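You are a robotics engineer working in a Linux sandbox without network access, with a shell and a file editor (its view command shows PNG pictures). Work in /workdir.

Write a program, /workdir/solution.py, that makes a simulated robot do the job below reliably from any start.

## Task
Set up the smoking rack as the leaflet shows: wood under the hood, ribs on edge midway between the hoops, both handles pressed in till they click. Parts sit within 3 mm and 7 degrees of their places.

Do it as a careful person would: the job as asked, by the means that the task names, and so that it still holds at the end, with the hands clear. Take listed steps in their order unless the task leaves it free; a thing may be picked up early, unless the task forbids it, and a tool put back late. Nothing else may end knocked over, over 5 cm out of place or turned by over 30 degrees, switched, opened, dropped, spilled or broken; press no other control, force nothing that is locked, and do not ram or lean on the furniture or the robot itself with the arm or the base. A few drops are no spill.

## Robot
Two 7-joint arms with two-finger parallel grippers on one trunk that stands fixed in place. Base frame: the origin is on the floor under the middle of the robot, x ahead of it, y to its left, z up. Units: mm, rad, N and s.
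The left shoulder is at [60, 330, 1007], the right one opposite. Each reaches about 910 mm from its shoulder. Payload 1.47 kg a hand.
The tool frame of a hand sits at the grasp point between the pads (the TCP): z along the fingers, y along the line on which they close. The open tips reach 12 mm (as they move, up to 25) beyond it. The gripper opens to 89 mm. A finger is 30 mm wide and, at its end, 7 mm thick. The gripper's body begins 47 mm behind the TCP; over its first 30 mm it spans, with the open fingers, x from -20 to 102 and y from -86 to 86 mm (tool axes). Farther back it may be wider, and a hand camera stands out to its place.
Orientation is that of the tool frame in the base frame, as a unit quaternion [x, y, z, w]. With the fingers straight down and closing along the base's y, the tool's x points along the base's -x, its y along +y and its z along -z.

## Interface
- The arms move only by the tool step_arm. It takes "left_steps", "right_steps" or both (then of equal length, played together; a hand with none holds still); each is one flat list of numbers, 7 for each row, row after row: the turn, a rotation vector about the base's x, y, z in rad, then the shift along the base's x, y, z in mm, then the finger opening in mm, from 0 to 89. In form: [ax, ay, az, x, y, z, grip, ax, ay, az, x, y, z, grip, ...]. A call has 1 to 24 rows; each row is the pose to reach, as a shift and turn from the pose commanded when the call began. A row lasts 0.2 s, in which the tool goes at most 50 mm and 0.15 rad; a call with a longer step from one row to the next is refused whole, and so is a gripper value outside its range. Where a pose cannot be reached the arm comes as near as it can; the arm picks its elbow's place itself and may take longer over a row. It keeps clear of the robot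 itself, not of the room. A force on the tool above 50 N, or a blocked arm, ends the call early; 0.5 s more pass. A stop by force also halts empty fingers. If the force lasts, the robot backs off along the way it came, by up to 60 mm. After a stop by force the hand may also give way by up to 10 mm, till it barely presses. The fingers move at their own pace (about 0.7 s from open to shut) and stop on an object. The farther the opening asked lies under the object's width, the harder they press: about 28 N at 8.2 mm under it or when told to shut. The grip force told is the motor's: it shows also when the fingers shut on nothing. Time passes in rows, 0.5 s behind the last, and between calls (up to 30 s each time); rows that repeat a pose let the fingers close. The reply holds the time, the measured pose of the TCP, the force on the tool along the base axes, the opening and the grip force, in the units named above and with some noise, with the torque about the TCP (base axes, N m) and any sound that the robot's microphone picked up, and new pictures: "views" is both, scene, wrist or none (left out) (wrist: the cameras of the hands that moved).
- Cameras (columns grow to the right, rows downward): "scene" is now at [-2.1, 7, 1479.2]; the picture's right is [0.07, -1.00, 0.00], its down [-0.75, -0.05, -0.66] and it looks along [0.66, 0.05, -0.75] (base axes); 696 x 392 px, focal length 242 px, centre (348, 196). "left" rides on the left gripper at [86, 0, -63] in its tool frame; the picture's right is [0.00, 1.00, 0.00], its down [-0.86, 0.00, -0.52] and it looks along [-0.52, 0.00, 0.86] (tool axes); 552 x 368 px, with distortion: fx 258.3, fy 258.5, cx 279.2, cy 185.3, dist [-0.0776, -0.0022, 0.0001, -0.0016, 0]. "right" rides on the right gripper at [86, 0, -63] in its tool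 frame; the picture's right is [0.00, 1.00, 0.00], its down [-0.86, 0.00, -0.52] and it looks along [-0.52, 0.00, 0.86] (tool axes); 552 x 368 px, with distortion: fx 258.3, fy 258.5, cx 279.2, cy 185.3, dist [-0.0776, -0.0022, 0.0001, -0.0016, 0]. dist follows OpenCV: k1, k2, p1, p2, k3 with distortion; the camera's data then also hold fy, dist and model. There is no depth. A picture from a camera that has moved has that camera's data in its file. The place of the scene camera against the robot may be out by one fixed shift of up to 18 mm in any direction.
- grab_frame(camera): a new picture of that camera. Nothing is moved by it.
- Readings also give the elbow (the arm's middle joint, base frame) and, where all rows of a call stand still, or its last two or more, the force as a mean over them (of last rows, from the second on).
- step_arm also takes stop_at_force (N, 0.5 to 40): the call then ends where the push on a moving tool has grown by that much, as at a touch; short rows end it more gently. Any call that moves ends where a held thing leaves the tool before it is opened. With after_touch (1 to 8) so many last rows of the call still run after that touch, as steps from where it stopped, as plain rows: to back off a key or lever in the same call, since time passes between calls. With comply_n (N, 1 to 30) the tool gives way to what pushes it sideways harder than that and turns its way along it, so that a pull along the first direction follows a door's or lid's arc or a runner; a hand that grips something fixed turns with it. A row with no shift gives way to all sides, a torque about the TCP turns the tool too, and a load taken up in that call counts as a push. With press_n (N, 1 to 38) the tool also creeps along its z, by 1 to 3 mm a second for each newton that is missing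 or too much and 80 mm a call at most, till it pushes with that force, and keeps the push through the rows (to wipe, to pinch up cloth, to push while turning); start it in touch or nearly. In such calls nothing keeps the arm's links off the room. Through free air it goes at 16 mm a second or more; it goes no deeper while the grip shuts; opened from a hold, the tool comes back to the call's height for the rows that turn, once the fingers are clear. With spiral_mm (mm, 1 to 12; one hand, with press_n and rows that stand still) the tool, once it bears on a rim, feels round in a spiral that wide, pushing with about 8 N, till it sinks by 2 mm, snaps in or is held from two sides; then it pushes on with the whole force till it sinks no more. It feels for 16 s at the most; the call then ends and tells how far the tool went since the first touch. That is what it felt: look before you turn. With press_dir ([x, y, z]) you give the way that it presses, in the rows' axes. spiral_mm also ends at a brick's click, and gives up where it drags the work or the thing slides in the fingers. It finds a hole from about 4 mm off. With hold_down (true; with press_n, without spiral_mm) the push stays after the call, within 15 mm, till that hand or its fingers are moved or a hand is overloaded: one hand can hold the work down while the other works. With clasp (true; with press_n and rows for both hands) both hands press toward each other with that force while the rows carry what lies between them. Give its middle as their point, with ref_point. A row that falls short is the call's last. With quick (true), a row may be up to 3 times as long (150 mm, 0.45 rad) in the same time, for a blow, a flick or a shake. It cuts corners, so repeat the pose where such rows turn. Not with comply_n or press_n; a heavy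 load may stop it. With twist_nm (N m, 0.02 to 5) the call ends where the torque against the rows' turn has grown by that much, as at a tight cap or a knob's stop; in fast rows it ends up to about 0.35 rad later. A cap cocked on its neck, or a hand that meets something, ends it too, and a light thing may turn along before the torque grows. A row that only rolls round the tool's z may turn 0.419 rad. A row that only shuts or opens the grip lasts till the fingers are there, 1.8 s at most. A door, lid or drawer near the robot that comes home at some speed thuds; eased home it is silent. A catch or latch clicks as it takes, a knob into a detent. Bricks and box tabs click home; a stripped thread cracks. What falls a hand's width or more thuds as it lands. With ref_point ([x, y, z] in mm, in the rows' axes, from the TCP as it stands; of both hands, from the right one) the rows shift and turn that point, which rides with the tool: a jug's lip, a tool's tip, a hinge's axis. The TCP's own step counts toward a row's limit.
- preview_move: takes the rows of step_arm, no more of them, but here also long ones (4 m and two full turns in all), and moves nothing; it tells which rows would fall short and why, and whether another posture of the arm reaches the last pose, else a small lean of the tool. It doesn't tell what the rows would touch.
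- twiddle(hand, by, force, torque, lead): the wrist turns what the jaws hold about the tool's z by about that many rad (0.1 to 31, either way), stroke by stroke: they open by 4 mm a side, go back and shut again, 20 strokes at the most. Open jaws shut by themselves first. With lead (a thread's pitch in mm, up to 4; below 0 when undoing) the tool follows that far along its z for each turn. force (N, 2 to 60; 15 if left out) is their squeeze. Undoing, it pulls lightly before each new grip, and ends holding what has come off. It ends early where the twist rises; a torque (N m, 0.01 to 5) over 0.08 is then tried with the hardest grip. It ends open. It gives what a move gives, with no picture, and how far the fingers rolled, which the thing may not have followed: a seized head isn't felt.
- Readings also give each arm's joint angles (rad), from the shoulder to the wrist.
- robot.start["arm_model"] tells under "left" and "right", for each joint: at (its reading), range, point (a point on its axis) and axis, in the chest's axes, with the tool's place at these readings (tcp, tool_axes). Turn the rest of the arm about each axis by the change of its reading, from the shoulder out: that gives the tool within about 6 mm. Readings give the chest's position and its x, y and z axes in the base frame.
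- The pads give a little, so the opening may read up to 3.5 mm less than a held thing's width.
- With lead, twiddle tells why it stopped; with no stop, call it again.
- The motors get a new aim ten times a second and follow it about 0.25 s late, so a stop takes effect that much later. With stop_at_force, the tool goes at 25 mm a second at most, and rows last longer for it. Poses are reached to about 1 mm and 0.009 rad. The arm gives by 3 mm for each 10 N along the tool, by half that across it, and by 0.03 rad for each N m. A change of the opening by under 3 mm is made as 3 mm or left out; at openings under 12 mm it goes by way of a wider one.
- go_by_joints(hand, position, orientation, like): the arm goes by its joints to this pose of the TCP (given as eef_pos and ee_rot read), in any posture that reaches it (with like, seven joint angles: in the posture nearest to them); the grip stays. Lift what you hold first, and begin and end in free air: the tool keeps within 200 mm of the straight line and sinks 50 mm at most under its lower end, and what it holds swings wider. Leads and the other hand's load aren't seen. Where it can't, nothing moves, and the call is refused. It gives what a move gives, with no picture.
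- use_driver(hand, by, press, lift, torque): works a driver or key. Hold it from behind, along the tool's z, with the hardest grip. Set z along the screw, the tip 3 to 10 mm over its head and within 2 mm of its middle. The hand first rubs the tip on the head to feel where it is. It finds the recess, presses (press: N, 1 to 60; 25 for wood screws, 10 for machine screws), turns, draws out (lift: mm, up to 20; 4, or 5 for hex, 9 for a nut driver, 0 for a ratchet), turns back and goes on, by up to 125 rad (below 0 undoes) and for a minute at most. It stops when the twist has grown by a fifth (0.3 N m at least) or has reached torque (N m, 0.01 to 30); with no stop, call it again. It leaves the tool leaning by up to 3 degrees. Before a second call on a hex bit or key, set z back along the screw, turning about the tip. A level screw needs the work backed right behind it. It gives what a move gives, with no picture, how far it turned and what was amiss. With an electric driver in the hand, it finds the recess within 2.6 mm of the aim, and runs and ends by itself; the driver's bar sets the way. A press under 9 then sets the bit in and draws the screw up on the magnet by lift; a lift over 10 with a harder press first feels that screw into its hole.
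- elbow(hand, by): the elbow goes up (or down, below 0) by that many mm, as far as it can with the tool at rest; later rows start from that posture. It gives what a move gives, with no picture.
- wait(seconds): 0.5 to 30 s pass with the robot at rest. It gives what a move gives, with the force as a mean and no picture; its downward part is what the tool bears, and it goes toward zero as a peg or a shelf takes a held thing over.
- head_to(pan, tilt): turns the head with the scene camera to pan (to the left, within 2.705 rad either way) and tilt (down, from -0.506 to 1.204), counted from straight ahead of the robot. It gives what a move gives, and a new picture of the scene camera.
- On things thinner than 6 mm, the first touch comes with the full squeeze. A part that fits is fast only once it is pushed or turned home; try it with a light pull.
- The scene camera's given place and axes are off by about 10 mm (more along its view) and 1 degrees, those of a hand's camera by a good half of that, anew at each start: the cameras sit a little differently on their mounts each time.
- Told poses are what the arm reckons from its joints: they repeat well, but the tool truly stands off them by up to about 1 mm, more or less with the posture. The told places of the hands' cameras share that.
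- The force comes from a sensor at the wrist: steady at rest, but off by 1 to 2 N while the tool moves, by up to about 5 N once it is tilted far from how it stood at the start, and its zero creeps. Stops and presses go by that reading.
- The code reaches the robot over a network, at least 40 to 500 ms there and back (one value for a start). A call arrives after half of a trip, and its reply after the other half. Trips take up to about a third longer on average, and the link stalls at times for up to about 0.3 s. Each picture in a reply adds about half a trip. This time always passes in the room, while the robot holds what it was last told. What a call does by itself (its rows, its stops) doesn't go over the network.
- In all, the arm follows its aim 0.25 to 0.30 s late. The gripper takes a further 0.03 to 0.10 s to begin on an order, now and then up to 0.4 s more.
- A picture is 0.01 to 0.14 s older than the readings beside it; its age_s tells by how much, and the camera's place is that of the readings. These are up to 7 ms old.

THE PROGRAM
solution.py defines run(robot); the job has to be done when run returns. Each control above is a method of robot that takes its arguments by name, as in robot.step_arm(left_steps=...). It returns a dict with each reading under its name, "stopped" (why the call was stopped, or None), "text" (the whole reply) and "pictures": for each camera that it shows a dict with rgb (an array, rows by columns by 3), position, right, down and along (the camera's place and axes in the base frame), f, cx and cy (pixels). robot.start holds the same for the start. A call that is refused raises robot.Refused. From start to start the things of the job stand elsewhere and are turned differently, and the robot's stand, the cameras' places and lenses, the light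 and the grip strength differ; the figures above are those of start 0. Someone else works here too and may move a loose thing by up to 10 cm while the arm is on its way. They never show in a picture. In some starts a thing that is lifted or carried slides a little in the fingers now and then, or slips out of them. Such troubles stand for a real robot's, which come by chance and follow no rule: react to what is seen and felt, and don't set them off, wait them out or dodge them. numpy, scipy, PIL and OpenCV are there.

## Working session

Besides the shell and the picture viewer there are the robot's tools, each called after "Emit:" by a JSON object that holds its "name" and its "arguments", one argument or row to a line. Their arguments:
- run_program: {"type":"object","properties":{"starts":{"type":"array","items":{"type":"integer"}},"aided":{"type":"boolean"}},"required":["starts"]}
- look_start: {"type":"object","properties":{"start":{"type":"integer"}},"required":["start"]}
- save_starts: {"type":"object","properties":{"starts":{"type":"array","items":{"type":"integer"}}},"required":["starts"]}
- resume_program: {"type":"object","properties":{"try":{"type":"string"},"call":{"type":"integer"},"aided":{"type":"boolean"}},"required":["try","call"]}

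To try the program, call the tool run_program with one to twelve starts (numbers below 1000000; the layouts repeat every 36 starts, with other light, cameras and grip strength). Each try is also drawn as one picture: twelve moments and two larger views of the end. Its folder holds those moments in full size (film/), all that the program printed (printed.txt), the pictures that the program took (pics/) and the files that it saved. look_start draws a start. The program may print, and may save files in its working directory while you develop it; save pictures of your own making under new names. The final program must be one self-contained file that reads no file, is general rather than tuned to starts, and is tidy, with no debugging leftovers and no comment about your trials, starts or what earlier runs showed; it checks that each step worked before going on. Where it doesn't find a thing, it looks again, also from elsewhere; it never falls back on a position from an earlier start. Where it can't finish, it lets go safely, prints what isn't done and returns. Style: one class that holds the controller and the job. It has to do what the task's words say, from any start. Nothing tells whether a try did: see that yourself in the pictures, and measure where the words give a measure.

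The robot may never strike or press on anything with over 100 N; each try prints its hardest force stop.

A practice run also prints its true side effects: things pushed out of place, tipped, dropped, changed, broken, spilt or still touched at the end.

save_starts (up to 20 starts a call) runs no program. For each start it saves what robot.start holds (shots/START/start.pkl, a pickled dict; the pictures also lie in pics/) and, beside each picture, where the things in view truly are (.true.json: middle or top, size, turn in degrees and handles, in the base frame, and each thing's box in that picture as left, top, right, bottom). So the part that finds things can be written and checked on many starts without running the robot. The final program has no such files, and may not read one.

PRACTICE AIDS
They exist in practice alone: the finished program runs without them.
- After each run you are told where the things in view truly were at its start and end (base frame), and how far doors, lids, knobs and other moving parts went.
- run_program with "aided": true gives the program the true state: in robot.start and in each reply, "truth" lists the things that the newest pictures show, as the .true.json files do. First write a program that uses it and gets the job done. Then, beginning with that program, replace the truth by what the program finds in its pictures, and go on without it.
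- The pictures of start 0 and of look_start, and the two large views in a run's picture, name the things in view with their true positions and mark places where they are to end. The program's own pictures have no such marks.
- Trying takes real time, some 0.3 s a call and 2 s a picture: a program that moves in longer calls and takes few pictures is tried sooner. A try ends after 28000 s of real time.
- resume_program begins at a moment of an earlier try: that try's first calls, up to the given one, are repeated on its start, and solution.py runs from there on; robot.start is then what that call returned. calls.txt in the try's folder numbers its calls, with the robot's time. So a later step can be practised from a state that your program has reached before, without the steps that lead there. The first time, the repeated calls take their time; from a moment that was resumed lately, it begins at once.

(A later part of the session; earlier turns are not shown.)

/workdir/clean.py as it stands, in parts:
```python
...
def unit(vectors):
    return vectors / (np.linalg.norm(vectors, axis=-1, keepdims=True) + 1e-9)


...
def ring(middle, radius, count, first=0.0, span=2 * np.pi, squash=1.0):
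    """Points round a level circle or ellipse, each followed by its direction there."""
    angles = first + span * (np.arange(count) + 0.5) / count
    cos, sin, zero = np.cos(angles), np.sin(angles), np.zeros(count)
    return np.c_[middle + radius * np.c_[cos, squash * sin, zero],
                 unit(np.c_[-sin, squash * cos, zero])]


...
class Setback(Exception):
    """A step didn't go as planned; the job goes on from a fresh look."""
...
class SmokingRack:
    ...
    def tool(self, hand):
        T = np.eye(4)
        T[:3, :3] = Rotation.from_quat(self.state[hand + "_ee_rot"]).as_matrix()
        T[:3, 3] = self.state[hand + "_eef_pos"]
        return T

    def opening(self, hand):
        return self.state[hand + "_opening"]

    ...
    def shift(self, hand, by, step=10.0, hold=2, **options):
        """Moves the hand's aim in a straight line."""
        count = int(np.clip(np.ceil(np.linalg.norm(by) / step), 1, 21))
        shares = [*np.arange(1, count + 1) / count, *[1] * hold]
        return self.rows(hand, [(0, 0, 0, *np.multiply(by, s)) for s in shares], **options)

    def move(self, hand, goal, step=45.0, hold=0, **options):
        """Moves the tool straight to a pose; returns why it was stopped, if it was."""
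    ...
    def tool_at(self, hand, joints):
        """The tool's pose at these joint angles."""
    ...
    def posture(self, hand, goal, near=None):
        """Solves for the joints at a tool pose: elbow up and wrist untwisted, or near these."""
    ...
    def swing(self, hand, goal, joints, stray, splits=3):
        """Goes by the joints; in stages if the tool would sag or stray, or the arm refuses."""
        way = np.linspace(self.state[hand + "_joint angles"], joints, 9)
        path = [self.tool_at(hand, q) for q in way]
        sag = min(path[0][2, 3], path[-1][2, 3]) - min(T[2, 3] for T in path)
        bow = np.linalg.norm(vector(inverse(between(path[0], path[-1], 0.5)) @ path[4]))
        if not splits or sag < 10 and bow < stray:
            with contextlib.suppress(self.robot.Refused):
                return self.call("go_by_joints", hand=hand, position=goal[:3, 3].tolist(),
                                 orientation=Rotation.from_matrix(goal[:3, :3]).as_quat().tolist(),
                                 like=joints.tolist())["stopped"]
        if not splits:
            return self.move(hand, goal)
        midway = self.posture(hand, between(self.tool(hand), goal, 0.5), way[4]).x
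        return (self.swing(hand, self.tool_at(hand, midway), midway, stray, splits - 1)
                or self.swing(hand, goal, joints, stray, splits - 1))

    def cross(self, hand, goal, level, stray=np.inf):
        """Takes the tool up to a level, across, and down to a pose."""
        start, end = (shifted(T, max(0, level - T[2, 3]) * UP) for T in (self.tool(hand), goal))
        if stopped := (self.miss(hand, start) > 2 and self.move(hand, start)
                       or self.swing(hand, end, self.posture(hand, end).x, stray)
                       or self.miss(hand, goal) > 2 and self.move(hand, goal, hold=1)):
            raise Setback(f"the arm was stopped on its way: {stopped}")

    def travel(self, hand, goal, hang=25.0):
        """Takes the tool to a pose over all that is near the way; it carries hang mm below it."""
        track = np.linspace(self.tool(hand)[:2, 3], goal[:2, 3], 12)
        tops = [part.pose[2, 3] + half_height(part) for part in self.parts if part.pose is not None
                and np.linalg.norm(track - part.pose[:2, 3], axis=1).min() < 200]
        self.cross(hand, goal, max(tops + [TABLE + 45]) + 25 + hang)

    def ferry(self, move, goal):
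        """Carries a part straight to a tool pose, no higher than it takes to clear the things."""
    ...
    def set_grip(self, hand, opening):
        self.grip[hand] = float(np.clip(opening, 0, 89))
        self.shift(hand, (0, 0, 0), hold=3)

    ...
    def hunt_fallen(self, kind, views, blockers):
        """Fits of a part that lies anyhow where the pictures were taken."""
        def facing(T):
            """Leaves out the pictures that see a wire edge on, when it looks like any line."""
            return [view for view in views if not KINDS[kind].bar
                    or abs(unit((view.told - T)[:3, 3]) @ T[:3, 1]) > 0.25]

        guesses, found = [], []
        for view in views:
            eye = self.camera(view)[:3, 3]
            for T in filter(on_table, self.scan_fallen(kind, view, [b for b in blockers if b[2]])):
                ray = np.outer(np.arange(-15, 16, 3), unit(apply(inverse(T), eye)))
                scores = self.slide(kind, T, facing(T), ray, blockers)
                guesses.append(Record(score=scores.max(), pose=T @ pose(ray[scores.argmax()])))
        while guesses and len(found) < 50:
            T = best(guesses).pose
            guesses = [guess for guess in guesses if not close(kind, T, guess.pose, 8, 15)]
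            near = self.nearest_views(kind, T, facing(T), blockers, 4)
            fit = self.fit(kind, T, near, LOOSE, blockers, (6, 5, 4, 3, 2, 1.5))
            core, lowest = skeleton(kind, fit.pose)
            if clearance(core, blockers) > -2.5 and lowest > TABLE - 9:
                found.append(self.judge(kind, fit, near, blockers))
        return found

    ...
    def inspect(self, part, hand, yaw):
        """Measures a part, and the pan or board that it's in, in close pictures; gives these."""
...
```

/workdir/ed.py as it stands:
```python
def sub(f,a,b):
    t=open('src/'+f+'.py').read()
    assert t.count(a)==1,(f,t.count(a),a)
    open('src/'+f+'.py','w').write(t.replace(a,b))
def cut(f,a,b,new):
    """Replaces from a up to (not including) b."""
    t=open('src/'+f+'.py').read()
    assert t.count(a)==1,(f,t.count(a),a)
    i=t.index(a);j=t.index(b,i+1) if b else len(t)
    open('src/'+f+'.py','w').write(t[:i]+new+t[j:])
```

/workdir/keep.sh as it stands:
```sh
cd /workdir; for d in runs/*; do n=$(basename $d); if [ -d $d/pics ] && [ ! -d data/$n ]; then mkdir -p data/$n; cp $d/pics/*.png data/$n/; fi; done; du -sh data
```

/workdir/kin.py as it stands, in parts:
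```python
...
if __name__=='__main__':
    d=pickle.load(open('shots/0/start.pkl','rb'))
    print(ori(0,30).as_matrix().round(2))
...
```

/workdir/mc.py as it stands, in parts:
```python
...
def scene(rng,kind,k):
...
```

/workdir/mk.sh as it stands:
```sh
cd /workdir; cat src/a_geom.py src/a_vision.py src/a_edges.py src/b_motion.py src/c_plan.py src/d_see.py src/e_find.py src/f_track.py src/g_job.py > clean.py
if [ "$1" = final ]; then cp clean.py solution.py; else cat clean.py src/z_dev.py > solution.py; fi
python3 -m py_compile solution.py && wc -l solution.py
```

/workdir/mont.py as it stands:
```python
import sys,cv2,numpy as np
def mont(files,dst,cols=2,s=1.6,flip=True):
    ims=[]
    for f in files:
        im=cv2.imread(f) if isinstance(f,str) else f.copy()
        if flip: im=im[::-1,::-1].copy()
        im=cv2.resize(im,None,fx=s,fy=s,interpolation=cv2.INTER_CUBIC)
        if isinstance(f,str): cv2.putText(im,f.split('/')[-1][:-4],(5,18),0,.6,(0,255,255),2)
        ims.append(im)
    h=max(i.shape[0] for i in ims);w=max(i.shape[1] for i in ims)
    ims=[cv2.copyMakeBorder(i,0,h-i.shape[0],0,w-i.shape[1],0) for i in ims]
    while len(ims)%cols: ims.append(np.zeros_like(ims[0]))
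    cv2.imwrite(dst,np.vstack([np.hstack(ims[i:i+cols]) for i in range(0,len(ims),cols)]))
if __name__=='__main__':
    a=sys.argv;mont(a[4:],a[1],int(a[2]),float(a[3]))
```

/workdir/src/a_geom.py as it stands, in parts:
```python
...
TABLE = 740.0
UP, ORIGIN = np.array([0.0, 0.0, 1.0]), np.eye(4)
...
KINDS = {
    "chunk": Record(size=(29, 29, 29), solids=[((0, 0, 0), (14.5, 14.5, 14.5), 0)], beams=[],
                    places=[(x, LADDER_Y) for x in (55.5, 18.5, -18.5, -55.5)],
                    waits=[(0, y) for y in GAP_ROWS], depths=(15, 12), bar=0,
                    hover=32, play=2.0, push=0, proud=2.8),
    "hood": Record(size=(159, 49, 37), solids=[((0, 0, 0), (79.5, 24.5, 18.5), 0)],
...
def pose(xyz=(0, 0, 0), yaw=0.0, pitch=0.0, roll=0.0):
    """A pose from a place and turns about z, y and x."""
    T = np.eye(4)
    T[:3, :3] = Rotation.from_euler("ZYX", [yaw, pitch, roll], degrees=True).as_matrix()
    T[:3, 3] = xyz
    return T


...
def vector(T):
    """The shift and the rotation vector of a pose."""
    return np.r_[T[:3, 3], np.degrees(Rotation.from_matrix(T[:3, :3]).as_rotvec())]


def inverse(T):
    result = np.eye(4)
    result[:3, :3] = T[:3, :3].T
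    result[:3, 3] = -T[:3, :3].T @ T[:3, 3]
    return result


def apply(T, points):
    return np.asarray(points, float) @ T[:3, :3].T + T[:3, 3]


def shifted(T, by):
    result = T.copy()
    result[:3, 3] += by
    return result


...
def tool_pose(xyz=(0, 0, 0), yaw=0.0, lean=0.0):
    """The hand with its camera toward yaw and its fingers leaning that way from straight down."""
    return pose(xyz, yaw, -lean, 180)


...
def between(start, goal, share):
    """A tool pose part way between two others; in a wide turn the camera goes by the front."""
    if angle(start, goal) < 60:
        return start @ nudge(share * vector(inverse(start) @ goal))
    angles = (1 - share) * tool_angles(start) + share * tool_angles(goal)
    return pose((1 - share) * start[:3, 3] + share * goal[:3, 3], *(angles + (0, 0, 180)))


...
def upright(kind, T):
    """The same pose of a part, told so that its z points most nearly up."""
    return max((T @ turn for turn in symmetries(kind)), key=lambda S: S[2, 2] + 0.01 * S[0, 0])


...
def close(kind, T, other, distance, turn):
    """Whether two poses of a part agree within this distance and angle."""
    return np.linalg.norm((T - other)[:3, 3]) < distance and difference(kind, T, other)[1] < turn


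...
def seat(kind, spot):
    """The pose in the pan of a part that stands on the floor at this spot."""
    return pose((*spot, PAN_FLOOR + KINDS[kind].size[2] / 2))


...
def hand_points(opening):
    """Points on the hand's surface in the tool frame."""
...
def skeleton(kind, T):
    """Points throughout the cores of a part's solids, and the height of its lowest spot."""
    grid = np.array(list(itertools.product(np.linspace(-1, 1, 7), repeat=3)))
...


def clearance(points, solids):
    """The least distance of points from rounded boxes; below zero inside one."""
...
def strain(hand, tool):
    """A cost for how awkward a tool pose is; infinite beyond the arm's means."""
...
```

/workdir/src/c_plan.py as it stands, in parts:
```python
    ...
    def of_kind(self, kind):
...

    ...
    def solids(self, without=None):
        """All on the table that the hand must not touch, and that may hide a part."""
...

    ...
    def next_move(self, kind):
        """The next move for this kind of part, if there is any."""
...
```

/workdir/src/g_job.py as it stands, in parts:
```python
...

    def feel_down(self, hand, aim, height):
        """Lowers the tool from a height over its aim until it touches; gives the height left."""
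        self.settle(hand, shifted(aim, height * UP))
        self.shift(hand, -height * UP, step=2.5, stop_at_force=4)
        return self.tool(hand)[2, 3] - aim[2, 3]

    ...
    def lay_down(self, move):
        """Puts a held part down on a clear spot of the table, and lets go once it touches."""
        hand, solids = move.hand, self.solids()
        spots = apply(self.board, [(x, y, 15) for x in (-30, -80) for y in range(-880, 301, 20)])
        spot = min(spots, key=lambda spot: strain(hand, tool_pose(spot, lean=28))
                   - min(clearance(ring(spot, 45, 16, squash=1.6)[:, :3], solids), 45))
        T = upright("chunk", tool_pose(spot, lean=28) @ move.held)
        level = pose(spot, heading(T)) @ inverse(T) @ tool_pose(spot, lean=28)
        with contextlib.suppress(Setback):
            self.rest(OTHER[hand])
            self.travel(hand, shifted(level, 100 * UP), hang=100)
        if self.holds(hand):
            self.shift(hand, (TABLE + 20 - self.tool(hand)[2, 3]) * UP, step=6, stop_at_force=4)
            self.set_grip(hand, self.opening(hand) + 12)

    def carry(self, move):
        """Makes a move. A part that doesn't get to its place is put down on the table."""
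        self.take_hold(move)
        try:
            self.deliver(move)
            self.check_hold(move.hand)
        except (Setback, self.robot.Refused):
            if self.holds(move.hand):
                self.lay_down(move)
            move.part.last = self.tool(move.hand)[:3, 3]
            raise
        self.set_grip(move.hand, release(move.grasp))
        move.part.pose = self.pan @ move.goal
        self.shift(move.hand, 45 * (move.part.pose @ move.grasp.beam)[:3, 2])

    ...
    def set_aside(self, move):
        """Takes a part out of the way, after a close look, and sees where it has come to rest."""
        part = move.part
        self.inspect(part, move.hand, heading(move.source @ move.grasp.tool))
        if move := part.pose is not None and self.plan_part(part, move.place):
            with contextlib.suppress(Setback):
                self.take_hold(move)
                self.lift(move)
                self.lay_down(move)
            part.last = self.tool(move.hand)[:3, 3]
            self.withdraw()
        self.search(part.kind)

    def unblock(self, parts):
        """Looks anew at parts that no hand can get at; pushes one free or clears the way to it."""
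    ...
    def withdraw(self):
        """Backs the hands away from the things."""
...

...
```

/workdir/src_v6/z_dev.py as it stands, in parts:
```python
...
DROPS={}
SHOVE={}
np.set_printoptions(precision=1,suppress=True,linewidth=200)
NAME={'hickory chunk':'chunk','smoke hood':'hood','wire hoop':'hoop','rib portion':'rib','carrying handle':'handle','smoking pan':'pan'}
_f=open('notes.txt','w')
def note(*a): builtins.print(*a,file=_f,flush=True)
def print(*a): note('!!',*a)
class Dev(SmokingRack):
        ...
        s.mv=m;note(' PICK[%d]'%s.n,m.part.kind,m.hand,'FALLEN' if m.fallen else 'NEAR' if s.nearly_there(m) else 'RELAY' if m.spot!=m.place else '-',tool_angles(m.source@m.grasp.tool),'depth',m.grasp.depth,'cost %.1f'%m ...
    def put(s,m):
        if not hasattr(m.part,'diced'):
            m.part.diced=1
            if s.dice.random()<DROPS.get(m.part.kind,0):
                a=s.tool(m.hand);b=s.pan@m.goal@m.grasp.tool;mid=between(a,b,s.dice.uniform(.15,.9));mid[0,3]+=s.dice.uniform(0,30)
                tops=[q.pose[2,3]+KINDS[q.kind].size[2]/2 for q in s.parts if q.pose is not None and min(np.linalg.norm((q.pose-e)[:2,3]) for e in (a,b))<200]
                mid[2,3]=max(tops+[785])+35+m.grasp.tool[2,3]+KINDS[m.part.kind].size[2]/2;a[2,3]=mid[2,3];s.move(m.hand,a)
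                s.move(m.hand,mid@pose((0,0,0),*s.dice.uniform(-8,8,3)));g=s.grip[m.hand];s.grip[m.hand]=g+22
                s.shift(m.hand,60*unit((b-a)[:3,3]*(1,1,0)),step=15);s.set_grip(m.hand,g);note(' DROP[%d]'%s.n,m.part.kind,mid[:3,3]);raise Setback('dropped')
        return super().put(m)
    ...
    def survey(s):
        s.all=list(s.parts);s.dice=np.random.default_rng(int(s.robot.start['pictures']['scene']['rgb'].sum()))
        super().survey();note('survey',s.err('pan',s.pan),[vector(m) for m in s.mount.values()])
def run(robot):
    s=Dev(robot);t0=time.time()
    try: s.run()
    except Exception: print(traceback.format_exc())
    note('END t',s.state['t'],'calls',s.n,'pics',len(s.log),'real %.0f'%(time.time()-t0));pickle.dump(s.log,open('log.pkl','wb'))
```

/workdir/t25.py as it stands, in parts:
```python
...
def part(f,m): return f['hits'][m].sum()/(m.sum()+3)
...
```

```bash
cd /workdir && cat > t42.py <<'EOF'
from mc import *
start=pickle.load(open('shots/0/start.pkl','rb'))
class Fake:
    class Refused(Exception): pass
    def __init__(s,S): s.start=start;s.S=S;s.path=[];s.legs=0
    def put(s,hand,q,T):
        return {hand+'_joint angles':list(q),hand+'_eef_pos':T[:3,3],hand+'_ee_rot':Rotation.from_matrix(T[:3,:3]).as_quat(),'stopped':None}
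    def go_by_joints(s,hand,position,orientation,like):
        T=pose(position);T[:3,:3]=Rotation.from_quat(orientation).as_matrix();q=s.S.posture(hand,T,np.array(like)).x;s.legs+=1
        s.path+=[s.S.tool_at(hand,x) for x in np.linspace(s.S.state[hand+'_joint angles'],q,15)];return s.put(hand,q,T)
    def step_arm(s,**k):
        hand=list(k)[0].split('_')[0];r=k[hand+'_steps'][-7:];T=s.S.tool(hand);T[:3,3]+=r[3:6];T[:3,:3]=Rotation.from_rotvec(r[:3]).as_matrix()@T[:3,:3]
        return s.put(hand,s.S.posture(hand,T,np.array(s.S.state[hand+'_joint angles'])).x,T)
for seed in range(int(sys.argv[1]),int(sys.argv[2])):
  for kind in KINDS:
    out=[]
    for k in range(len(KINDS[kind].places)):
        S=scene(np.random.default_rng(seed),kind,k);S.robot=F=Fake(S);S.state=dict(start)
        m=S.next_move(kind)
        if not m: out.append('none');continue
        m.held=inverse(m.grasp.tool);m.part.pose=None;T=shifted(m.source@m.grasp.tool,25*UP);res=[]
        over=shifted(S.pan@m.goal@m.grasp.tool,KINDS[kind].hover*UP)
        for new in (0,1):
            S.state.update(F.put(m.hand,S.posture(m.hand,T).x,T));F.path=[];F.legs=0;t0=time.process_time()
            if new: S.ferry(m,over)
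            else: S.travel(m.hand,over,m.grasp.tool[2,3]+KINDS[kind].size[2]/2+10)
            dt=time.process_time()-t0
            load=np.vstack([skeleton(kind,m.held)[0],hand_points(m.grasp.width)])
            res.append('%d/%d/%.0f'%(max(skeleton(kind,P@m.held)[1] for P in F.path),F.legs,min(99,min(clearance(apply(P,load),S.solids()) for P in F.path))))
        out.append('>'.join(res)+' %.1fs'%dt)
    print(seed,kind,' | '.join(out),flush=True)
EOF
OMP_NUM_THREADS=1 timeout 550 python3 t42.py 0 4
```

```text
0 chunk 842/1/66>837/3/74 0.8s | 867/1/52>837/5/25 0.8s | 861/1/48>837/5/27 0.7s | 853/1/43>837/4/36 0.6s
0 hood 872/1/47>829/2/23 0.9s
0 hoop 875/1/81>835/3/49 0.4s | 872/2/81>832/3/49 0.4s | 872/1/81>808/2/26 0.5s | 872/1/81>808/2/28 0.4s | 873/1/53>808/2/29 0.4s
0 rib 845/1/53>834/2/42 0.6s | 844/1/52>834/2/43 0.5s | 843/1/52>833/2/43 0.5s | 837/1/47>820/2/30 0.5s
0 handle 884/1/53>830/4/15 0.6s | 838/1/63>790/2/22 0.4s
1 chunk 842/2/77>837/4/76 0.8s | 848/1/40>837/4/34 0.7s | 845/1/38>837/4/46 0.7s | 843/1/36>837/4/60 0.6s
1 hood 872/2/52>829/4/16 0.9s
1 hoop 872/2/81>834/3/47 0.4s | 872/2/81>824/3/40 0.6s | 872/2/82>808/3/21 0.5s | 873/2/81>809/4/22 0.5s | 884/1/53>809/4/29 0.5s
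1 rib 842/1/51>833/2/42 0.6s | 842/1/51>833/2/42 0.5s | 842/1/51>833/2/42 0.5s | 837/1/47>820/2/30 0.4s
1 handle 873/1/57>790/2/22 0.4s | 838/1/63>790/2/22 0.4s
2 chunk 842/1/66>837/3/74 0.8s | 867/1/52>837/5/25 0.8s | 861/1/48>837/5/27 0.8s | 853/1/43>837/4/36 0.7s
2 hood 872/1/47>829/2/23 0.9s
2 hoop 875/1/81>835/3/49 0.4s | 872/2/81>832/3/49 0.4s | 872/1/81>808/2/26 0.5s | 872/1/81>808/2/28 0.4s | 873/1/53>808/2/29 0.4s
2 rib 845/1/53>834/2/42 0.6s | 844/1/52>834/2/43 0.5s | 843/1/52>833/2/43 0.5s | 837/1/47>820/2/30 0.5s
2 handle 884/1/53>830/4/15 0.6s | 838/1/63>790/2/22 0.4s
3 chunk 842/1/79>837/2/78 0.6s | 842/1/44>837/3/59 0.7s | 846/1/40>838/4/55 0.6s | 842/2/57>837/5/63 0.7s
3 hood 872/1/54>828/2/21 0.8s
3 hoop 873/1/81>835/2/50 0.4s | 872/1/81>830/2/47 0.4s | 872/1/81>808/2/29 0.4s | 872/1/81>808/2/29 0.4s | 872/1/52>808/2/28 0.4s
3 rib 846/1/53>834/2/43 0.6s | 842/1/49>833/2/42 0.6s | 842/1/52>833/2/43 0.5s | 837/1/46>820/2/30 0.5s
3 handle 874/1/55>829/4/24 0.6s | 838/1/63>790/2/22 0.4s
```

```bash
cd /workdir && cat > e12.py <<'EOF'
from ed import *
cut('z_dev','    def put(s,m):','    def feel_down','''    def cross(s,h,goal,level,stray=np.inf):
        m=s.mv
        if stray<np.inf:
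            a,b=(shifted(T,max(0,level-T[2,3])*UP) for T in (s.tool(h),goal));note('  ferry[%d]'%s.n,m.part.kind,'bottom %.0f'%skeleton(m.part.kind,b@m.held)[1])
            if not hasattr(m.part,'diced') and s.dice.random()<DROPS.get(m.part.kind,0):
                m.part.diced=1;mid=between(a,b,s.dice.uniform(0,.75));s.move(h,a)
                s.move(h,mid@pose((0,0,0),*s.dice.uniform(-5,5,3)));g=s.grip[h];s.grip[h]=g+16
                s.shift(h,45*unit((b-a)[:3,3]*(1,1,0)),step=15);s.set_grip(h,g);note(' DROP[%d]'%s.n,m.part.kind,mid[:3,3]);raise Setback('dropped')
            m.part.diced=1
        return super().cross(h,goal,level,stray)
    def plan_clearing(s,part):
        r=super().plan_clearing(part);note(' CLEARING[%d]'%s.n,part.kind,part.pose[:3,3],r and (r.hand,r.part.kind,r.part.pose[:3,3]));return r
''')
sub('z_dev','''[vector(m) for m in s.mount.values()])
''','''[vector(m) for m in s.mount.values()])
        if RESUME:
            for q,spot in zip(s.of_kind('chunk'),KINDS['chunk'].places): q.pose=s.pan@seat('chunk',spot)
            for q in s.parts:
                for spot in KINDS[q.kind].places:
                    if q.pose is not None and close(q.kind,s.pan@seat(q.kind,spot),q.pose,5,8): q.spot=spot;q.placed=True
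                if q.pose is None: q.last=np.array(RESUME,float);q.failures=2
            note([(q.kind,q.placed,q.pose is not None) for q in s.parts])
''')
sub('z_dev','SHOVE={}\n','SHOVE={}\nRESUME=(730,250,760)\n')
EOF
python3 e12.py; sh mk.sh; sed -n 520,532p runs/037_start138/calls.txt
```

```text
2061 solution.py
520 971.6 s step_arm
521 973.9 s step_arm
522 975.0 s step_arm
523 978.2 s go_by_joints
524 980.2 s go_by_joints
525 982.5 s step_arm
526 982.8 s grab_frame
527 985.2 s go_by_joints
528 987.2 s step_arm
529 987.6 s grab_frame
530 990.5 s step_arm
531 992.5 s go_by_joints
532 993.8 s step_arm
```

Emit:
{"name": "resume_program", "arguments": {
  "try": "037_start138",
  "call": 529,
  "aided": true
}}

```text
start 138: the program ran to its end; ended at 977 s after 0 calls; force stops 0; side effects: none; picture: runs/041_start138/film.png
truly, at the start (base frame, mm): smoking pan middle [737.0, -98.0, 749.0], turned -86.0 degrees; hickory chunk middle [661.0, -359.0, 764.0], turned -139.0 degrees; hickory chunk middle [579.0, -385.0, 760.0], turned -122.0 degrees; hickory chunk middle [869.0, -362.0, 754.0], turned -68.0 degrees; hickory chunk middle [878.0, -446.0, 754.0], turned -108.0 degrees; smoke hood middle [606.0, 208.0, 768.0], turned 1.0 degrees; wire hoop middle [728.0, 106.0, 775.0], turned -89.0 degrees; wire hoop middle [728.0, 142.0, 775.0], turned -89.0 degrees; wire hoop middle [727.0, 178.0, 775.0], turned -89.0 degrees; wire hoop middle [726.0, 214.0, 775.0], turned -89.0 degrees; wire hoop middle [726.0, 250.0, 775.0], turned -89.0 degrees; rib portion middle [754.0, -316.0, 779.0], turned -84.0 degrees; rib portion middle [759.0, -378.0, 779.0], turned -86.0 degrees; rib portion middle [764.0, -440.0, 779.0], turned -88.0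 degrees; rib portion middle [701.0, -514.0, 779.0], turned -87.0 degrees; carrying handle middle [725.0, 292.0, 794.0], turned -89.0 degrees
truly, at the end (base frame, mm): smoking pan middle [734.0, -98.0, 749.0], turned -87.0 degrees; smoke hood middle [729.0, 6.0, 763.0], turned 93.0 degrees; wire hoop middle [740.0, -212.0, 770.0], turned -87.0 degrees; wire hoop middle [738.0, -168.0, 770.0], turned -87.0 degrees; wire hoop middle [736.0, -124.0, 770.0], turned -87.0 degrees; wire hoop middle [709.0, 247.0, 753.0], turned 93.0 degrees; wire hoop middle [733.0, -80.0, 770.0], turned -86.0 degrees; rib portion middle [754.0, -316.0, 779.0], turned -84.0 degrees; rib portion middle [759.0, -378.0, 779.0], turned -86.0 degrees; rib portion middle [764.0, -440.0, 779.0], turned -88.0 degrees; rib portion middle [701.0, -514.0, 779.0], turned -87.0 degrees; carrying handle middle [725.0, 336.0, 794.0], turned -89.0 degrees; rib board middle [721.0, -412.0, 745.0], turned -86.0 degrees; smoking leaflet middle [1012.0, -64.0, 873.0], turned -68.0 degrees; hoop board middle [681.0, 219.0, 752.0], turned -89.0 degrees
```

```bash
cd /workdir; cat runs/041_start138/printed.txt runs/041_start138/notes.txt; ls runs/041_start138
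```

```text
!! Traceback (most recent call last):
  File "solution.py", line 2059, in run
    try: s.run()
         ~~~~~^^
  File "solution.py", line 1911, in run
    self.survey()
    ~~~~~~~~~~~^^
  File "solution.py", line 2048, in survey
    s.all=list(s.parts);s.dice=np.random.default_rng(int(s.robot.start['pictures']['scene']['rgb'].sum()))
                                                         ~~~~~~~~~~~~~~~~~~~~~~~~~^^^^^^^^^
KeyError: 'scene'

END t 976.5 calls 0 pics 0 real 0
calls.txt
film
film.png
log.pkl
notes.txt
pics
printed.txt
solution.py
```

```bash
cd /workdir && python3 - <<'EOF'
from ed import *
sub('z_dev',"int(s.robot.start['pictures']['scene']['rgb'].sum())","int(sum(p['rgb'].sum() for p in s.robot.start['pictures'].values()))")
sub('z_dev',"SHOVE={}","SHOVE={'hoop':4}")
EOF
sh mk.sh; grep -n "arm_model" solution.py; python3 -c "
import pickle;d=pickle.load(open('shots/0/start.pkl','rb'));print(d.keys())"; cat src/y_exp.py | head -20
```

```text
2061 solution.py
743:        arm, T = self.robot.start["arm_model"][hand], pose(self.state["chest position"])
753:        arm = self.robot.start["arm_model"][hand]
dict_keys(['stopped', 'text', 't', 'left_eef_pos', 'left_ee_rot', 'left_ft_force', 'left_moment', 'left_opening', 'left_gripper_force', 'left_joint angles', 'left_elbow', 'right_eef_pos', 'right_ee_rot', 'right_ft_force', 'right_moment', 'right_opening', 'right_gripper_force', 'right_joint angles', 'right_elbow', 'chest position', 'chest axes', 'head pan, tilt', 'pictures', 'arm_model'])

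np.set_printoptions(precision=1,suppress=True,linewidth=200)
class X(SmokingRack):
    def rep(s,tag,h):
        f=s.force(h);r=s.call('grab_frame',camera=h)
        print(tag,s.tool(h)[:3,3],tool_angles(s.tool(h)),'F',f,s.force(h),s.sounds,[(x['name'][:3],x['centre'],x['yaw'],x['tilt']) for x in r['truth'] if x['name'] in('carrying handle','smoking pan')]);s.sounds=""
ARM={'left': {'at': [1.12783, -0.38956, -0.75608, 1.97763, -0.26599, 1.45875, -2.7009], 'range': [[-3.05433, 3.05433], [-2.02458, 2.05949], [-3.05433, 3.05433], [-0.05236, 3.15905], [-3.05433, 3.05433], [-1.65806, 3.10669], [-3.05433, 3.05433]], 'point': [[60.0, 330.0, 0.0], [60.0, 330.0, 0.0], [12.3, 430.5, 271.1], [60.0, 414.0, 285.6], [384.0, 283.5, 321.4], [384.0, 283.5, 321.4], [452.7, 251.2, 224.3]], 'axis': [[0.0, 0.0, -1.0], [0.9035, 0.4286, 0.0], [0.1627, -0.3431, -0.9251], [0.3853, 0.8853, -0.2605], [-0.8986, 0.4242, 0.1124], [0.427, 0.9043, 0.0008], [0.0002, -0.0009, 1.0]], 'slides': [False, False, False, False, False, False, False], 'tcp': [452.7, 251.3, 74.5], 'tool_axes': [[-1.0, 0.0005, 0.0002], [0.0005, 1.0, 0.0009], [-0.0002, 0.0009, -1.0]]}, 'right': {'at': [1.04266, -0.1953, -0.53355, 2.09265, -0.10472, 1.21981, -2.58571], 'range': [[-3.05433, 3.05433], [-2.02458, 2.05949], [-3.05433, 3.05433], [-0.05236, 3.15905], [-3.05433, 3.05433], [-1.65806, 3.10669], [-3.05433, 3.05433]], 'point': [[60.0, -330.0, 0.0], [60.0, -330.0, 0.0], [31.3, -379.1, 287.4], [76.8, -354.3, 296.2], [377.1, -178.1, 250.7], [377.1, -178.1, 250.7], [441.7, -138.1, 153.7]], 'axis': [[0.0, 0.0, 1.0], [-0.8638, 0.5039, 0.0], [-0.0978, -0.1676, 0.981], [-0.4924, 0.8648, 0.0987], [0.7985, 0.4939, -0.3442], [-0.5259, 0.8506, 0.0005], [-0.0005, 0.0002, -1.0]], 'slides': [False, False, False, False, False, False, False], 'tcp':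 [441.6, -138.1, 3.9], 'tool_axes': [[-1.0, 0.0022, 0.0005], [0.0022, 1.0, 0.0002], [-0.0005, 0.0002, -1.0]]}}
def setup(robot):
    robot.start.setdefault('arm_model',ARM)
    s=X(robot)
    for h in SIDE: s.rest(h)
    tr=s.call('grab_frame',camera='scene')['truth'];print([(x['name'],x['centre'],x['yaw'],x['tilt']) for x in tr if 'handle' in x['name'] or 'pan' in x['name']])
    s.H=[pose(x['centre'],(x['yaw']+180)%180-90) for x in tr if 'handle' in x['name']]
    for p,T in zip(s.of_kind('handle'),s.H): p.pose=T
    return s
def rep(s,tag,h):
    f=s.force(h);r=s.call('grab_frame',camera=h);T=s.cur
    x=min((x for x in r['truth'] if 'handle' in x['name']),key=lambda x:np.linalg.norm(x['centre']-T[:3,3]),default=None)
    print(tag,apply(inverse(T),s.tool(h)[:3,3]),'F',f,s.sounds,x and (x['centre'],x['tilt']),[x['centre'][:2] for x in r['truth'] if 'pan' in x['name']]);s.sounds=""
def latch(s,h,T,lean=18):
```

Emit:
{"name": "resume_program", "arguments": {
  "try": "037_start138",
  "call": 529,
  "aided": true
}}

```text
start 138: the program ran to its end; ended at 1934 s after 444 calls; force stops 0; side effects: none; picture: runs/042_start138/film.png
truly, at the start (base frame, mm): smoking pan middle [737.0, -98.0, 749.0], turned -86.0 degrees; hickory chunk middle [661.0, -359.0, 764.0], turned -139.0 degrees; hickory chunk middle [579.0, -385.0, 760.0], turned -122.0 degrees; hickory chunk middle [869.0, -362.0, 754.0], turned -68.0 degrees; hickory chunk middle [878.0, -446.0, 754.0], turned -108.0 degrees; smoke hood middle [606.0, 208.0, 768.0], turned 1.0 degrees; wire hoop middle [728.0, 106.0, 775.0], turned -89.0 degrees; wire hoop middle [728.0, 142.0, 775.0], turned -89.0 degrees; wire hoop middle [727.0, 178.0, 775.0], turned -89.0 degrees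; wire hoop middle [726.0, 214.0, 775.0], turned -89.0 degrees; wire hoop middle [726.0, 250.0, 775.0], turned -89.0 degrees; rib portion middle [754.0, -316.0, 779.0], turned -84.0 degrees; rib portion middle [759.0, -378.0, 779.0], turned -86.0 degrees; rib portion middle [764.0, -440.0, 779.0], turned -88.0 degrees; rib portion middle [701.0, -514.0, 779.0], turned -87.0 degrees; carrying handle middle [725.0, 292.0, 794.0], turned -89.0 degrees
truly, at the end (base frame, mm): smoking pan middle [733.0, -98.0, 749.0], turned -87.0 degrees; smoke hood middle [728.0, 6.0, 763.0], turned 93.0 degrees; wire hoop middle [740.0, -212.0, 770.0], turned -87.0 degrees; wire hoop middle [737.0, -168.0, 770.0], turned -86.0 degrees; wire hoop middle [735.0, -124.0, 770.0], turned -87.0 degrees; wire hoop middle [730.0, -36.0, 770.0], turned -87.0 degrees; wire hoop middle [732.0, -80.0, 770.0], turned -86.0 degrees; rib portion middle [739.0, -190.0, 774.0], turned -87.0 degrees; rib portion middle [736.0, -146.0, 774.0], turned -87.0 degrees; rib portion middle [731.0, -59.0, 774.0], turned -87.0 degrees; rib portion middle [734.0, -101.0, 774.0], turned -87.0 degrees; carrying handle middle [693.0, 491.0, 746.0], turned -90.0 degrees; carrying handle middle [706.0, 468.0, 748.0], turned -139.0 degrees; rib board middle [721.0, -412.0, 745.0], turned -86.0 degrees; hoop board middle [681.0, 219.0, 752.0], turned -89.0 degrees
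```

```bash
cd /workdir && sh keep.sh; cut -c1-190 runs/042_start138/notes.txt | grep -v "refit\|still\|  feel\|press"
```

```text
2.7G	data
 claim[48] handle ['[ 0.2 -0.1 -0.6] y-0 t0/0', '[0.  0.7 0.2] y-1 t0/0']
 claim[48] hoop ['[-0.2 -0.7 -3.5] y-1 t2/0', '[-0.2 -0.8 -3.2] y-0 t3/0', '[-0.3 -0.5  0.4] y0 t2/0', '[ 0.1 -0.  -0.5] y-1 t1/0', None]
 claim[48] rib ['[-0.3 -1.  -0.4] y0 t0/0', '[-0.8 -0.7  0.4] y0 t0/0', '[-0.5 -0.5  0.5] y-0 t0/0', '[-1.  -1.  -0.5] y0 t0/0']
 claim[48] hood ['[-0.5  0.  -0.1] y-0 t0/0']
 claim[48] chunk [None, None, None, None]
survey [0.5 0.1 0. ] y-0 t0/0 [array([-4.8,  6.9, -6.5,  0.3, -1. ,  0. ]), array([-1.5, -0.7,  1.9, -0.5, -0.3, -0. ])]
[('chunk', True, True), ('chunk', True, True), ('chunk', True, True), ('chunk', True, True), ('hood', True, True), ('hoop', True, True), ('hoop', True, True), ('hoop', True, True), ('hoop', 
 claim[57] hoop [None]
  fallen[51] hoop 0.65 3.8 1.00 [710.2 249.3 754.6] [-1.3 -2.3  1.6] y-11 t93/90 {(709, 247, 753, 90)}
 claim[57] hoop ['[-1.3 -2.3  1.6] y-11 t93/90']
  locate[60] 4 hoop 0.60 4.0 1.00 [-1.4 -2.   1.2] y-12 t93/90  
 CLEARING[72] hoop [710.3 249.1 754.2] ('left', 'handle', array([724.2, 292.1, 793.9]))
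  locate[76] 2 handle 0.60 1.8 0.94 [ 0.  -0.1 -0.2] y-0 t0/0  
 PICK[80] handle left - [  0.6 -18.3   0.2] depth 24 cost 0.0 [725.  291.9 793.8] -> (0, 146.0)
  LAID[94] [688.7 460.5 831.7]
 claim[106] handle [None]
  fallen[100] handle 0.37 3.0 0.92 [692.6 494.1 834.1] - far set()
 claim[106] handle ['- far']
!! hoop: no hand could get at it
   [110] SURPRISE unblock.inspect.look_round.look handle [694. 461. 784.] tilt 0 by 60
  locate[110] 4 hoop 0.61 4.0 1.00 [-1.3 -2.4  1.2] y-5 t92/90  
 CLEARING[122] hoop [710.4 249.3 754.2] ('left', 'handle', array([724.3, 335.5, 793.2]))
  locate[126] 2 handle 0.62 1.8 0.95 [-0.5 -0.1 -0.1] y-0 t0/0  
 PICK[130] handle left - [  0.5 -18.3   0.2] depth 24 cost 0.0 [724.5 335.9 793.9] -> (0, 146.0)
  LAID[147] [689.2 460.8 837.6]
 claim[159] handle [None]
  fallen[153] handle 0.67 3.3 0.98 [692.9 491.4 745.6] [-0.1  0.4 -0.4] y-0 t87/86 {(693, 491, 746, 86), (706, 468, 748, 88)}
 claim[159] handle ['[-0.1  0.4 -0.4] y-0 t87/86']
!! hoop: no hand could get at it
   [163] SURPRISE bring.inspect.look_round.look handle [706. 468. 748.] tilt 88 by 27
  locate[163] 4 hoop 0.58 4.0 1.00 [-1.  -2.5  1.5] y-1 t93/90  
 PICK[173] hoop left FALLEN [ -9.2 -42.5   0. ] depth 5.2 cost 25.7 [710.4 249.4 754.5] -> (0, 62.0)
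  squeeze[181] left 6 5.9 True tip z 752.4
  inhand[196] hoop3 [-1.8  0.1  1.  -3.8 -1.5  0. ] err [-1.9  1.1 -0.1] y87 t91/90 nominal [-1.9  1.4 -2.1] y87 t90/90 sc 0.51 0.59 rel [0. 0. 0.] 2s
  squeeze[198] right 6 5.9 True tip z 955.9
  inhand[211] hoop3 [-0.3  0.  -0.2 -0.3  0.1  0. ] err [-1.1 -1.2 -2.7] y-20 t53/51 nominal [-1.  -1.  -2.5] y-20 t53/51 sc 0.51 0.54 rel [0. 0. 0.] 2s
  squeeze[213] left 6 5.9 True tip z 955.7
  inhand[228] hoop2 [-0.8  0.   2.6  1.8 -1.   0. ] err [ 0.3  0.2 -1.2] y-0 t2/2 nominal [ 0.7 -0.5 -3.8] y-0 t0/2 sc 0.57 0.69 rel [-1.  -0.3 39.2] 1s
  inhand[244] hoop2 [-1.4 -0.   3.   1.5 -1.   0. ] err [ 1.2  1.6 -3.1] y0 t4/4 nominal [ 2.4  0.9 -6.1] y0 t4/4 sc 0.67 0.74 rel [ 0.9  2.2 -3. ] 1s
  locate[252] 2 hoop 0.62 1.7 1.00 [-0.2 -0.3 -0.9] y-0 t1/1 [-0.3  0.5 -0.9] 
  locate[258] 2 rib 0.55 2.0 0.70 [-1.3 -0.8  0.2] y0 t0/0  
 PICK[260] rib right - [  2.3 -18.    0. ] depth 12 cost 0.5 [ 762.7 -440.8  779.2] -> (0, 40.0)
  ferry[271] rib bottom 835
  inhand[279] rib1 [-0.3  0.  -0.5  0.  -0.1  0. ] err [ 0.4 -1.   0.7] y0 t0/0 nominal [ 0.6 -1.   1.2] y0 t0/0 sc 0.43 0.44 rel [ 0.1  0.4 63.3] 0s
  locate[290] 2 rib 0.65 1.7 0.82 [-0.2 -1.   0. ] y-0 t0/0 [-0.4 -0.7 -0.2] 
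  locate[294] 2 rib 0.53 2.0 0.69 [-0.4 -0.9 -0.3] y-0 t0/0  
 PICK[296] rib right - [  2.7 -18.    0. ] depth 12 cost 0.5 [ 700.7 -514.9  778.7] -> (0, -4.0)
  ferry[304] rib bottom 834
  inhand[313] rib1 [-0.3  0.   0.1  0.  -0.2 -0. ] err [-0.1 -1.  -0.4] y-0 t0/0 nominal [ 0.1 -1.  -0.5] y-0 t0/0 sc 0.40 0.40 rel [ 0.4 -1.1 65.5] 0s
  locate[324] 2 rib 0.60 1.7 0.82 [-0.4 -1.1 -0.7] y-0 t0/0 [ 0.2  1.2 -0.6] 
  locate[328] 2 rib 0.51 2.0 0.70 [-0.8 -1.1 -0.2] y0 t0/0  
 PICK[330] rib right - [  4.2 -18.    0. ] depth 12 cost 0.0 [ 758.3 -379.2  778.8] -> (0, -48.0)
  ferry[341] rib bottom 835
  inhand[349] rib1 [ 0.2  0.  -0.4  0.  -0.2 -0. ] err [ 0.3 -1.5 -0.6] y-0 t0/0 nominal [-0.  -1.5 -0.2] y-0 t0/0 sc 0.43 0.44 rel [-0.5  1.9 64.5] 0s
  locate[360] 2 rib 0.61 1.7 0.82 [ 0.1 -2.  -0.6] y-0 t0/0 [ 0.4 -0.5 -0.5] 
  locate[360] 2 rib 0.61 1.8 0.80 [-0.3 -1.2 -0.9] y-0 t0/0 [ 0.3  1.4 -0.8] 
  locate[364] 2 rib 0.53 2.0 0.74 [-0.5 -1.4 -0.3] y0 t0/0  
 PICK[366] rib right - [  6.2 -18.    0. ] depth 12 cost 1.3 [ 753.7 -317.4  778.7] -> (0, -92.0)
  ferry[377] rib bottom 822
  inhand[384] rib1 [-0.2  0.   0.2  0.  -0.4 -0. ] err [-0.8 -1.5 -0.7] y0 t0/0 nominal [-0.8 -1.5 -0.9] y0 t0/0 sc 0.44 0.45 rel [-0.1  1.  65.5] 0s
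  locate[395] 2 rib 0.61 1.6 0.80 [ 0.2 -2.  -0.6] y-1 t0/0 [ 1.  -0.6 -0.5] 
  locate[401] 4 handle 0.06 3.0 0.00 - far  BAD
 claim[413] handle [None]
!! handle: it isn't as it was seen
 claim[422] handle [None]
  fallen[416] handle 0.63 3.8 0.98 [705.8 468.7 748. ] [-0.7  0.3 -0. ] y60 t88/88 {(693, 491, 746, 86), (706, 468, 748, 88)}
 claim[422] handle [None]
 claim[432] handle [None]
  fallen[424] handle 0.61 4.0 0.98 [707.2 469.  749.8] [0.  1.5 1.8] y60 t90/88 {(693, 491, 746, 86), (706, 468, 748, 88)}
 claim[432] handle [None]
 claim[443] handle [None]
  fallen[435] handle 0.32 2.5 0.00 [683.4  33.2 764.9] - far {(693, 491, 746, 86), (706, 468, 748, 88)}
 claim[443] handle [None]
!! Stopped, as dev: not found.
!! Not done: handle.
END t 1933.9 calls 444 pics 116 real 2048
```

View /workdir/runs/042_start138/film.png

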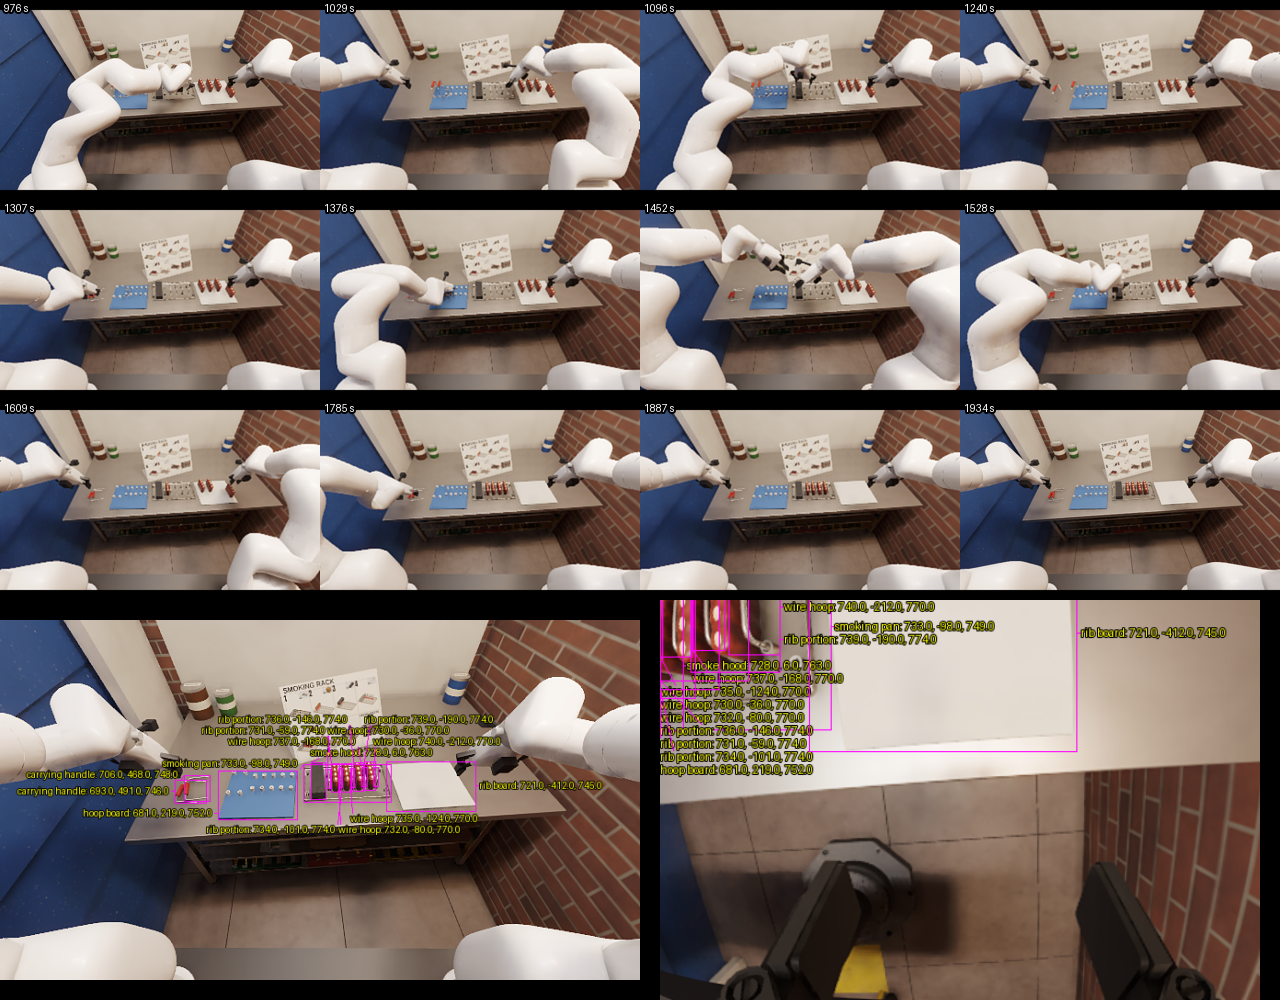

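```bash
cd /workdir && cat > e13.py <<'EOF'
from ed import *
sub('e_find','''            if clearance(core, blockers) > -2.5 and lowest > TABLE - 9:
''','''            gap = clearance(core, blockers)
            if gap > -2.5 and lowest > TABLE - 9 and (lowest < TABLE + 20 or gap < 14):
''')
sub('e_find','''"""Fits of a part that lies anyhow where the pictures were taken."""''','''"""Fits of a part that lies anyhow, on the table or on things, in these pictures."""''')
sub('g_job','''            self.set_grip(hand, self.opening(hand) + 12)

    def carry''','''            self.set_grip(hand, self.opening(hand) + 12)
            move.part.pose = upright(move.part.kind, self.tool(hand) @ move.held)

    def carry''')
sub('g_job','''            part.last = self.tool(move.hand)[:3, 3]
            self.withdraw()
''','''            self.withdraw()
            if part.pose is not None:
                self.inspect(part, move.hand, 0)
''')
sub('g_job','for x in (-30, -80)','for x in (-30, -105)')
EOF
python3 e13.py; sh mk.sh; cat > t43.py <<'EOF'
from mc import *
for seed in range(8):
    S=scene(np.random.default_rng(seed),'hoop',4);out=[]
    for q in S.of_kind('handle'):
        q.pose=None;hand='left';solids=S.solids()
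        spots = apply(S.board, [(x, y, 15) for x in (-30, -105) for y in range(-880, 301, 20)])
        spot = min(spots, key=lambda spot: strain(hand, tool_pose(spot, lean=28))- min(clearance(ring(spot, 45, 16, squash=1.6)[:, :3], solids), 45))
        q.pose=pose((*spot[:2],784));out.append((spot.round(),apply(inverse(S.board),spot).round(),clearance(ring(spot, 45, 16, squash=1.6)[:, :3], solids)))
    print(out)
EOF
python3 t43.py; python3 -c "
import pickle;L=pickle.load(open('layouts.pkl','rb'));print(type(L),len(L));print(list(L.items())[0] if isinstance(L,dict) else L[0])" | cut -c1-1500; ls shots
```

```text
2064 solution.py
[(array([755., 488., 755.]), array([-30., 240.,  15.]), np.float64(53.95849897485518)), (array([ 519., -260.,  755.]), array([-105., -540.,   15.]), np.float64(47.95385558326952))]
[(array([692., 460., 755.]), array([-30., 240.,  15.]), np.float64(48.72832336345611)), (array([617., 459., 755.]), array([-105.,  240.,   15.]), np.float64(23.800399266217802))]
[(array([755., 488., 755.]), array([-30., 240.,  15.]), np.float64(53.95849897485518)), (array([ 519., -260.,  755.]), array([-105., -540.,   15.]), np.float64(47.95385558326952))]
[(array([605., 696., 755.]), array([-30., 240.,  15.]), np.float64(49.547012705638764)), (array([531., 682., 755.]), array([-105.,  240.,   15.]), np.float64(22.014666473663972))]
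[(array([605., 696., 755.]), array([-30., 240.,  15.]), np.float64(49.547012705638764)), (array([531., 682., 755.]), array([-105.,  240.,   15.]), np.float64(22.014666473663972))]
[(array([605., 696., 755.]), array([-30., 240.,  15.]), np.float64(49.547012705638764)), (array([531., 682., 755.]), array([-105.,  240.,   15.]), np.float64(22.014666473663972))]
[(array([692., 460., 755.]), array([-30., 240.,  15.]), np.float64(48.72832336345611)), (array([617., 459., 755.]), array([-105.,  240.,   15.]), np.float64(23.800399266217802))]
[(array([755., 488., 755.]), array([-30., 240.,  15.]), np.float64(53.95849897485518)), (array([ 519., -260.,  755.]), array([-105., -540.,   15.]), np.float64(47.95385558326952))]
<class 'dict'> 36
(0, [{'name': 'smoking pan', 'centre': [688.0, 145.0, 749.0], 'size': [320.0, 180.0, 19.0], 'yaw': -84.0, 'tilt': 0, 'foot_top_z': [740.0, 759.0], 'box': [285, 170, 366, 205]}, {'name': 'hickory chunk', 'centre': [532.0, -149.0, 754.0], 'size': [29.0, 29.0, 29.0], 'yaw': 95.0, 'tilt': 90, 'foot_top_z': [740.0, 769.0], 'box': [395, 215, 405, 226]}, {'name': 'hickory chunk', 'centre': [545.0, -34.0, 754.0], 'size': [29.0, 29.0, 29.0], 'yaw': -48.0, 'tilt': 0, 'foot_top_z': [740.0, 769.0], 'box': [364, 210, 375, 222]}, {'name': 'hickory chunk', 'centre': [835.0, -146.0, 754.0], 'size': [29.0, 29.0, 29.0], 'yaw': -107.0, 'tilt': 90, 'foot_top_z': [740.0, 769.0], 'box': [392, 160, 400, 170]}, {'name': 'hickory chunk', 'centre': [846.0, -253.0, 754.0], 'size': [29.0, 29.0, 29.0], 'yaw': 173.0, 'tilt': 90, 'foot_top_z': [740.0, 769.0], 'box': [416, 160, 424, 169]}, {'name': 'smoke hood', 'centre': [564.0, 433.0, 768.0], 'size': [49.0, 159.0, 37.0], 'yaw': 11.0, 'tilt': 0, 'foot_top_z': [750.0, 787.0], 'box': [222, 192, 270, 212]}, {'name': 'wire hoop', 'centre':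 [702.0, 353.0, 775.0], 'size': [6.0, 77.0, 50.0], 'yaw': -79.0, 'tilt': 0, 'foot_top_z': [750.0, 800.0], 'box': [274, 168, 278, 185]}, {'name': 'wire hoop', 'centre': [695.0, 389.0, 775.0], 'size': [6.0, 77.0, 50.0], 'yaw': -79.0, 'tilt': 0, 'foot_top_z': [750.0, 800.0], 'box': [265, 168, 270, 186]}, {'name': 'wire hoop', 'centre': [688.0, 424.0, 775.0], 'size': [6.0, 77.0, 50.0], 'yaw': -79.0, 'tilt': 0, 'foot_top_z': [750.
0
1
10
11
12
13
14
15
16
17
18
19
2
20
21
22
23
24
25
26
27
28
29
3
30
31
32
33
34
35
36
37
4
42
5
6
7
72
8
9
```

```bash
cd /workdir && cat > t44.py <<'EOF'
from dw import *
L=pickle.load(open('layouts.pkl','rb'));ims=[]
for n in range(0,36,2):
    d=pickle.load(open(f'shots/{n}/start.pkl','rb'));p=d['pictures']['scene'];im=np.ascontiguousarray(p['rgb'][...,::-1])
    pan=[t for t in L[n] if t['name']=='smoking pan'][0];P=pose((*pan['centre'][:2],740),pan['yaw']+90)
    xs,ys=np.meshgrid(np.arange(330,-330,-4.),np.arange(1100,-1100,-4.),indexing='ij')
    pts=np.dstack([xs+P[0,3],ys+P[1,3],0*xs+740])-p['position'];z=pts@p['along']
    uv=np.dstack([pts@p['right']/z*p['f']+p['cx'],pts@p['down']/z*p['f']+p['cy']]).astype(np.float32)
    o=cv2.remap(im,uv,None,cv2.INTER_LINEAR)
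    H=[t for t in L[n] if t['name']=='wire hoop']
    if H:
        h=min(H,key=lambda t:t['centre'][1]);B=pose((*h['centre'][:2],740),h['yaw']+90)@pose((0,115,0))
        for q in [(-30,240),(-30,400),(-30,500),(-30,-880),(-105,-540)]:
            w=apply(B,(*q,0))-P[:3,3];cv2.circle(o,(int((1100-w[1])/4),int((330-w[0])/4)),3,(0,0,255),-1)
    cv2.putText(o,'%d pan %d %d'%(n,*pan['centre'][:2]),(3,13),0,.45,(0,255,255),1);ims.append(o)
cv2.imwrite('m1.png',np.vstack([np.hstack(ims[i:i+3]) for i in range(0,18,3)]))
EOF
python3 t44.py
```

```text
(no output)
```

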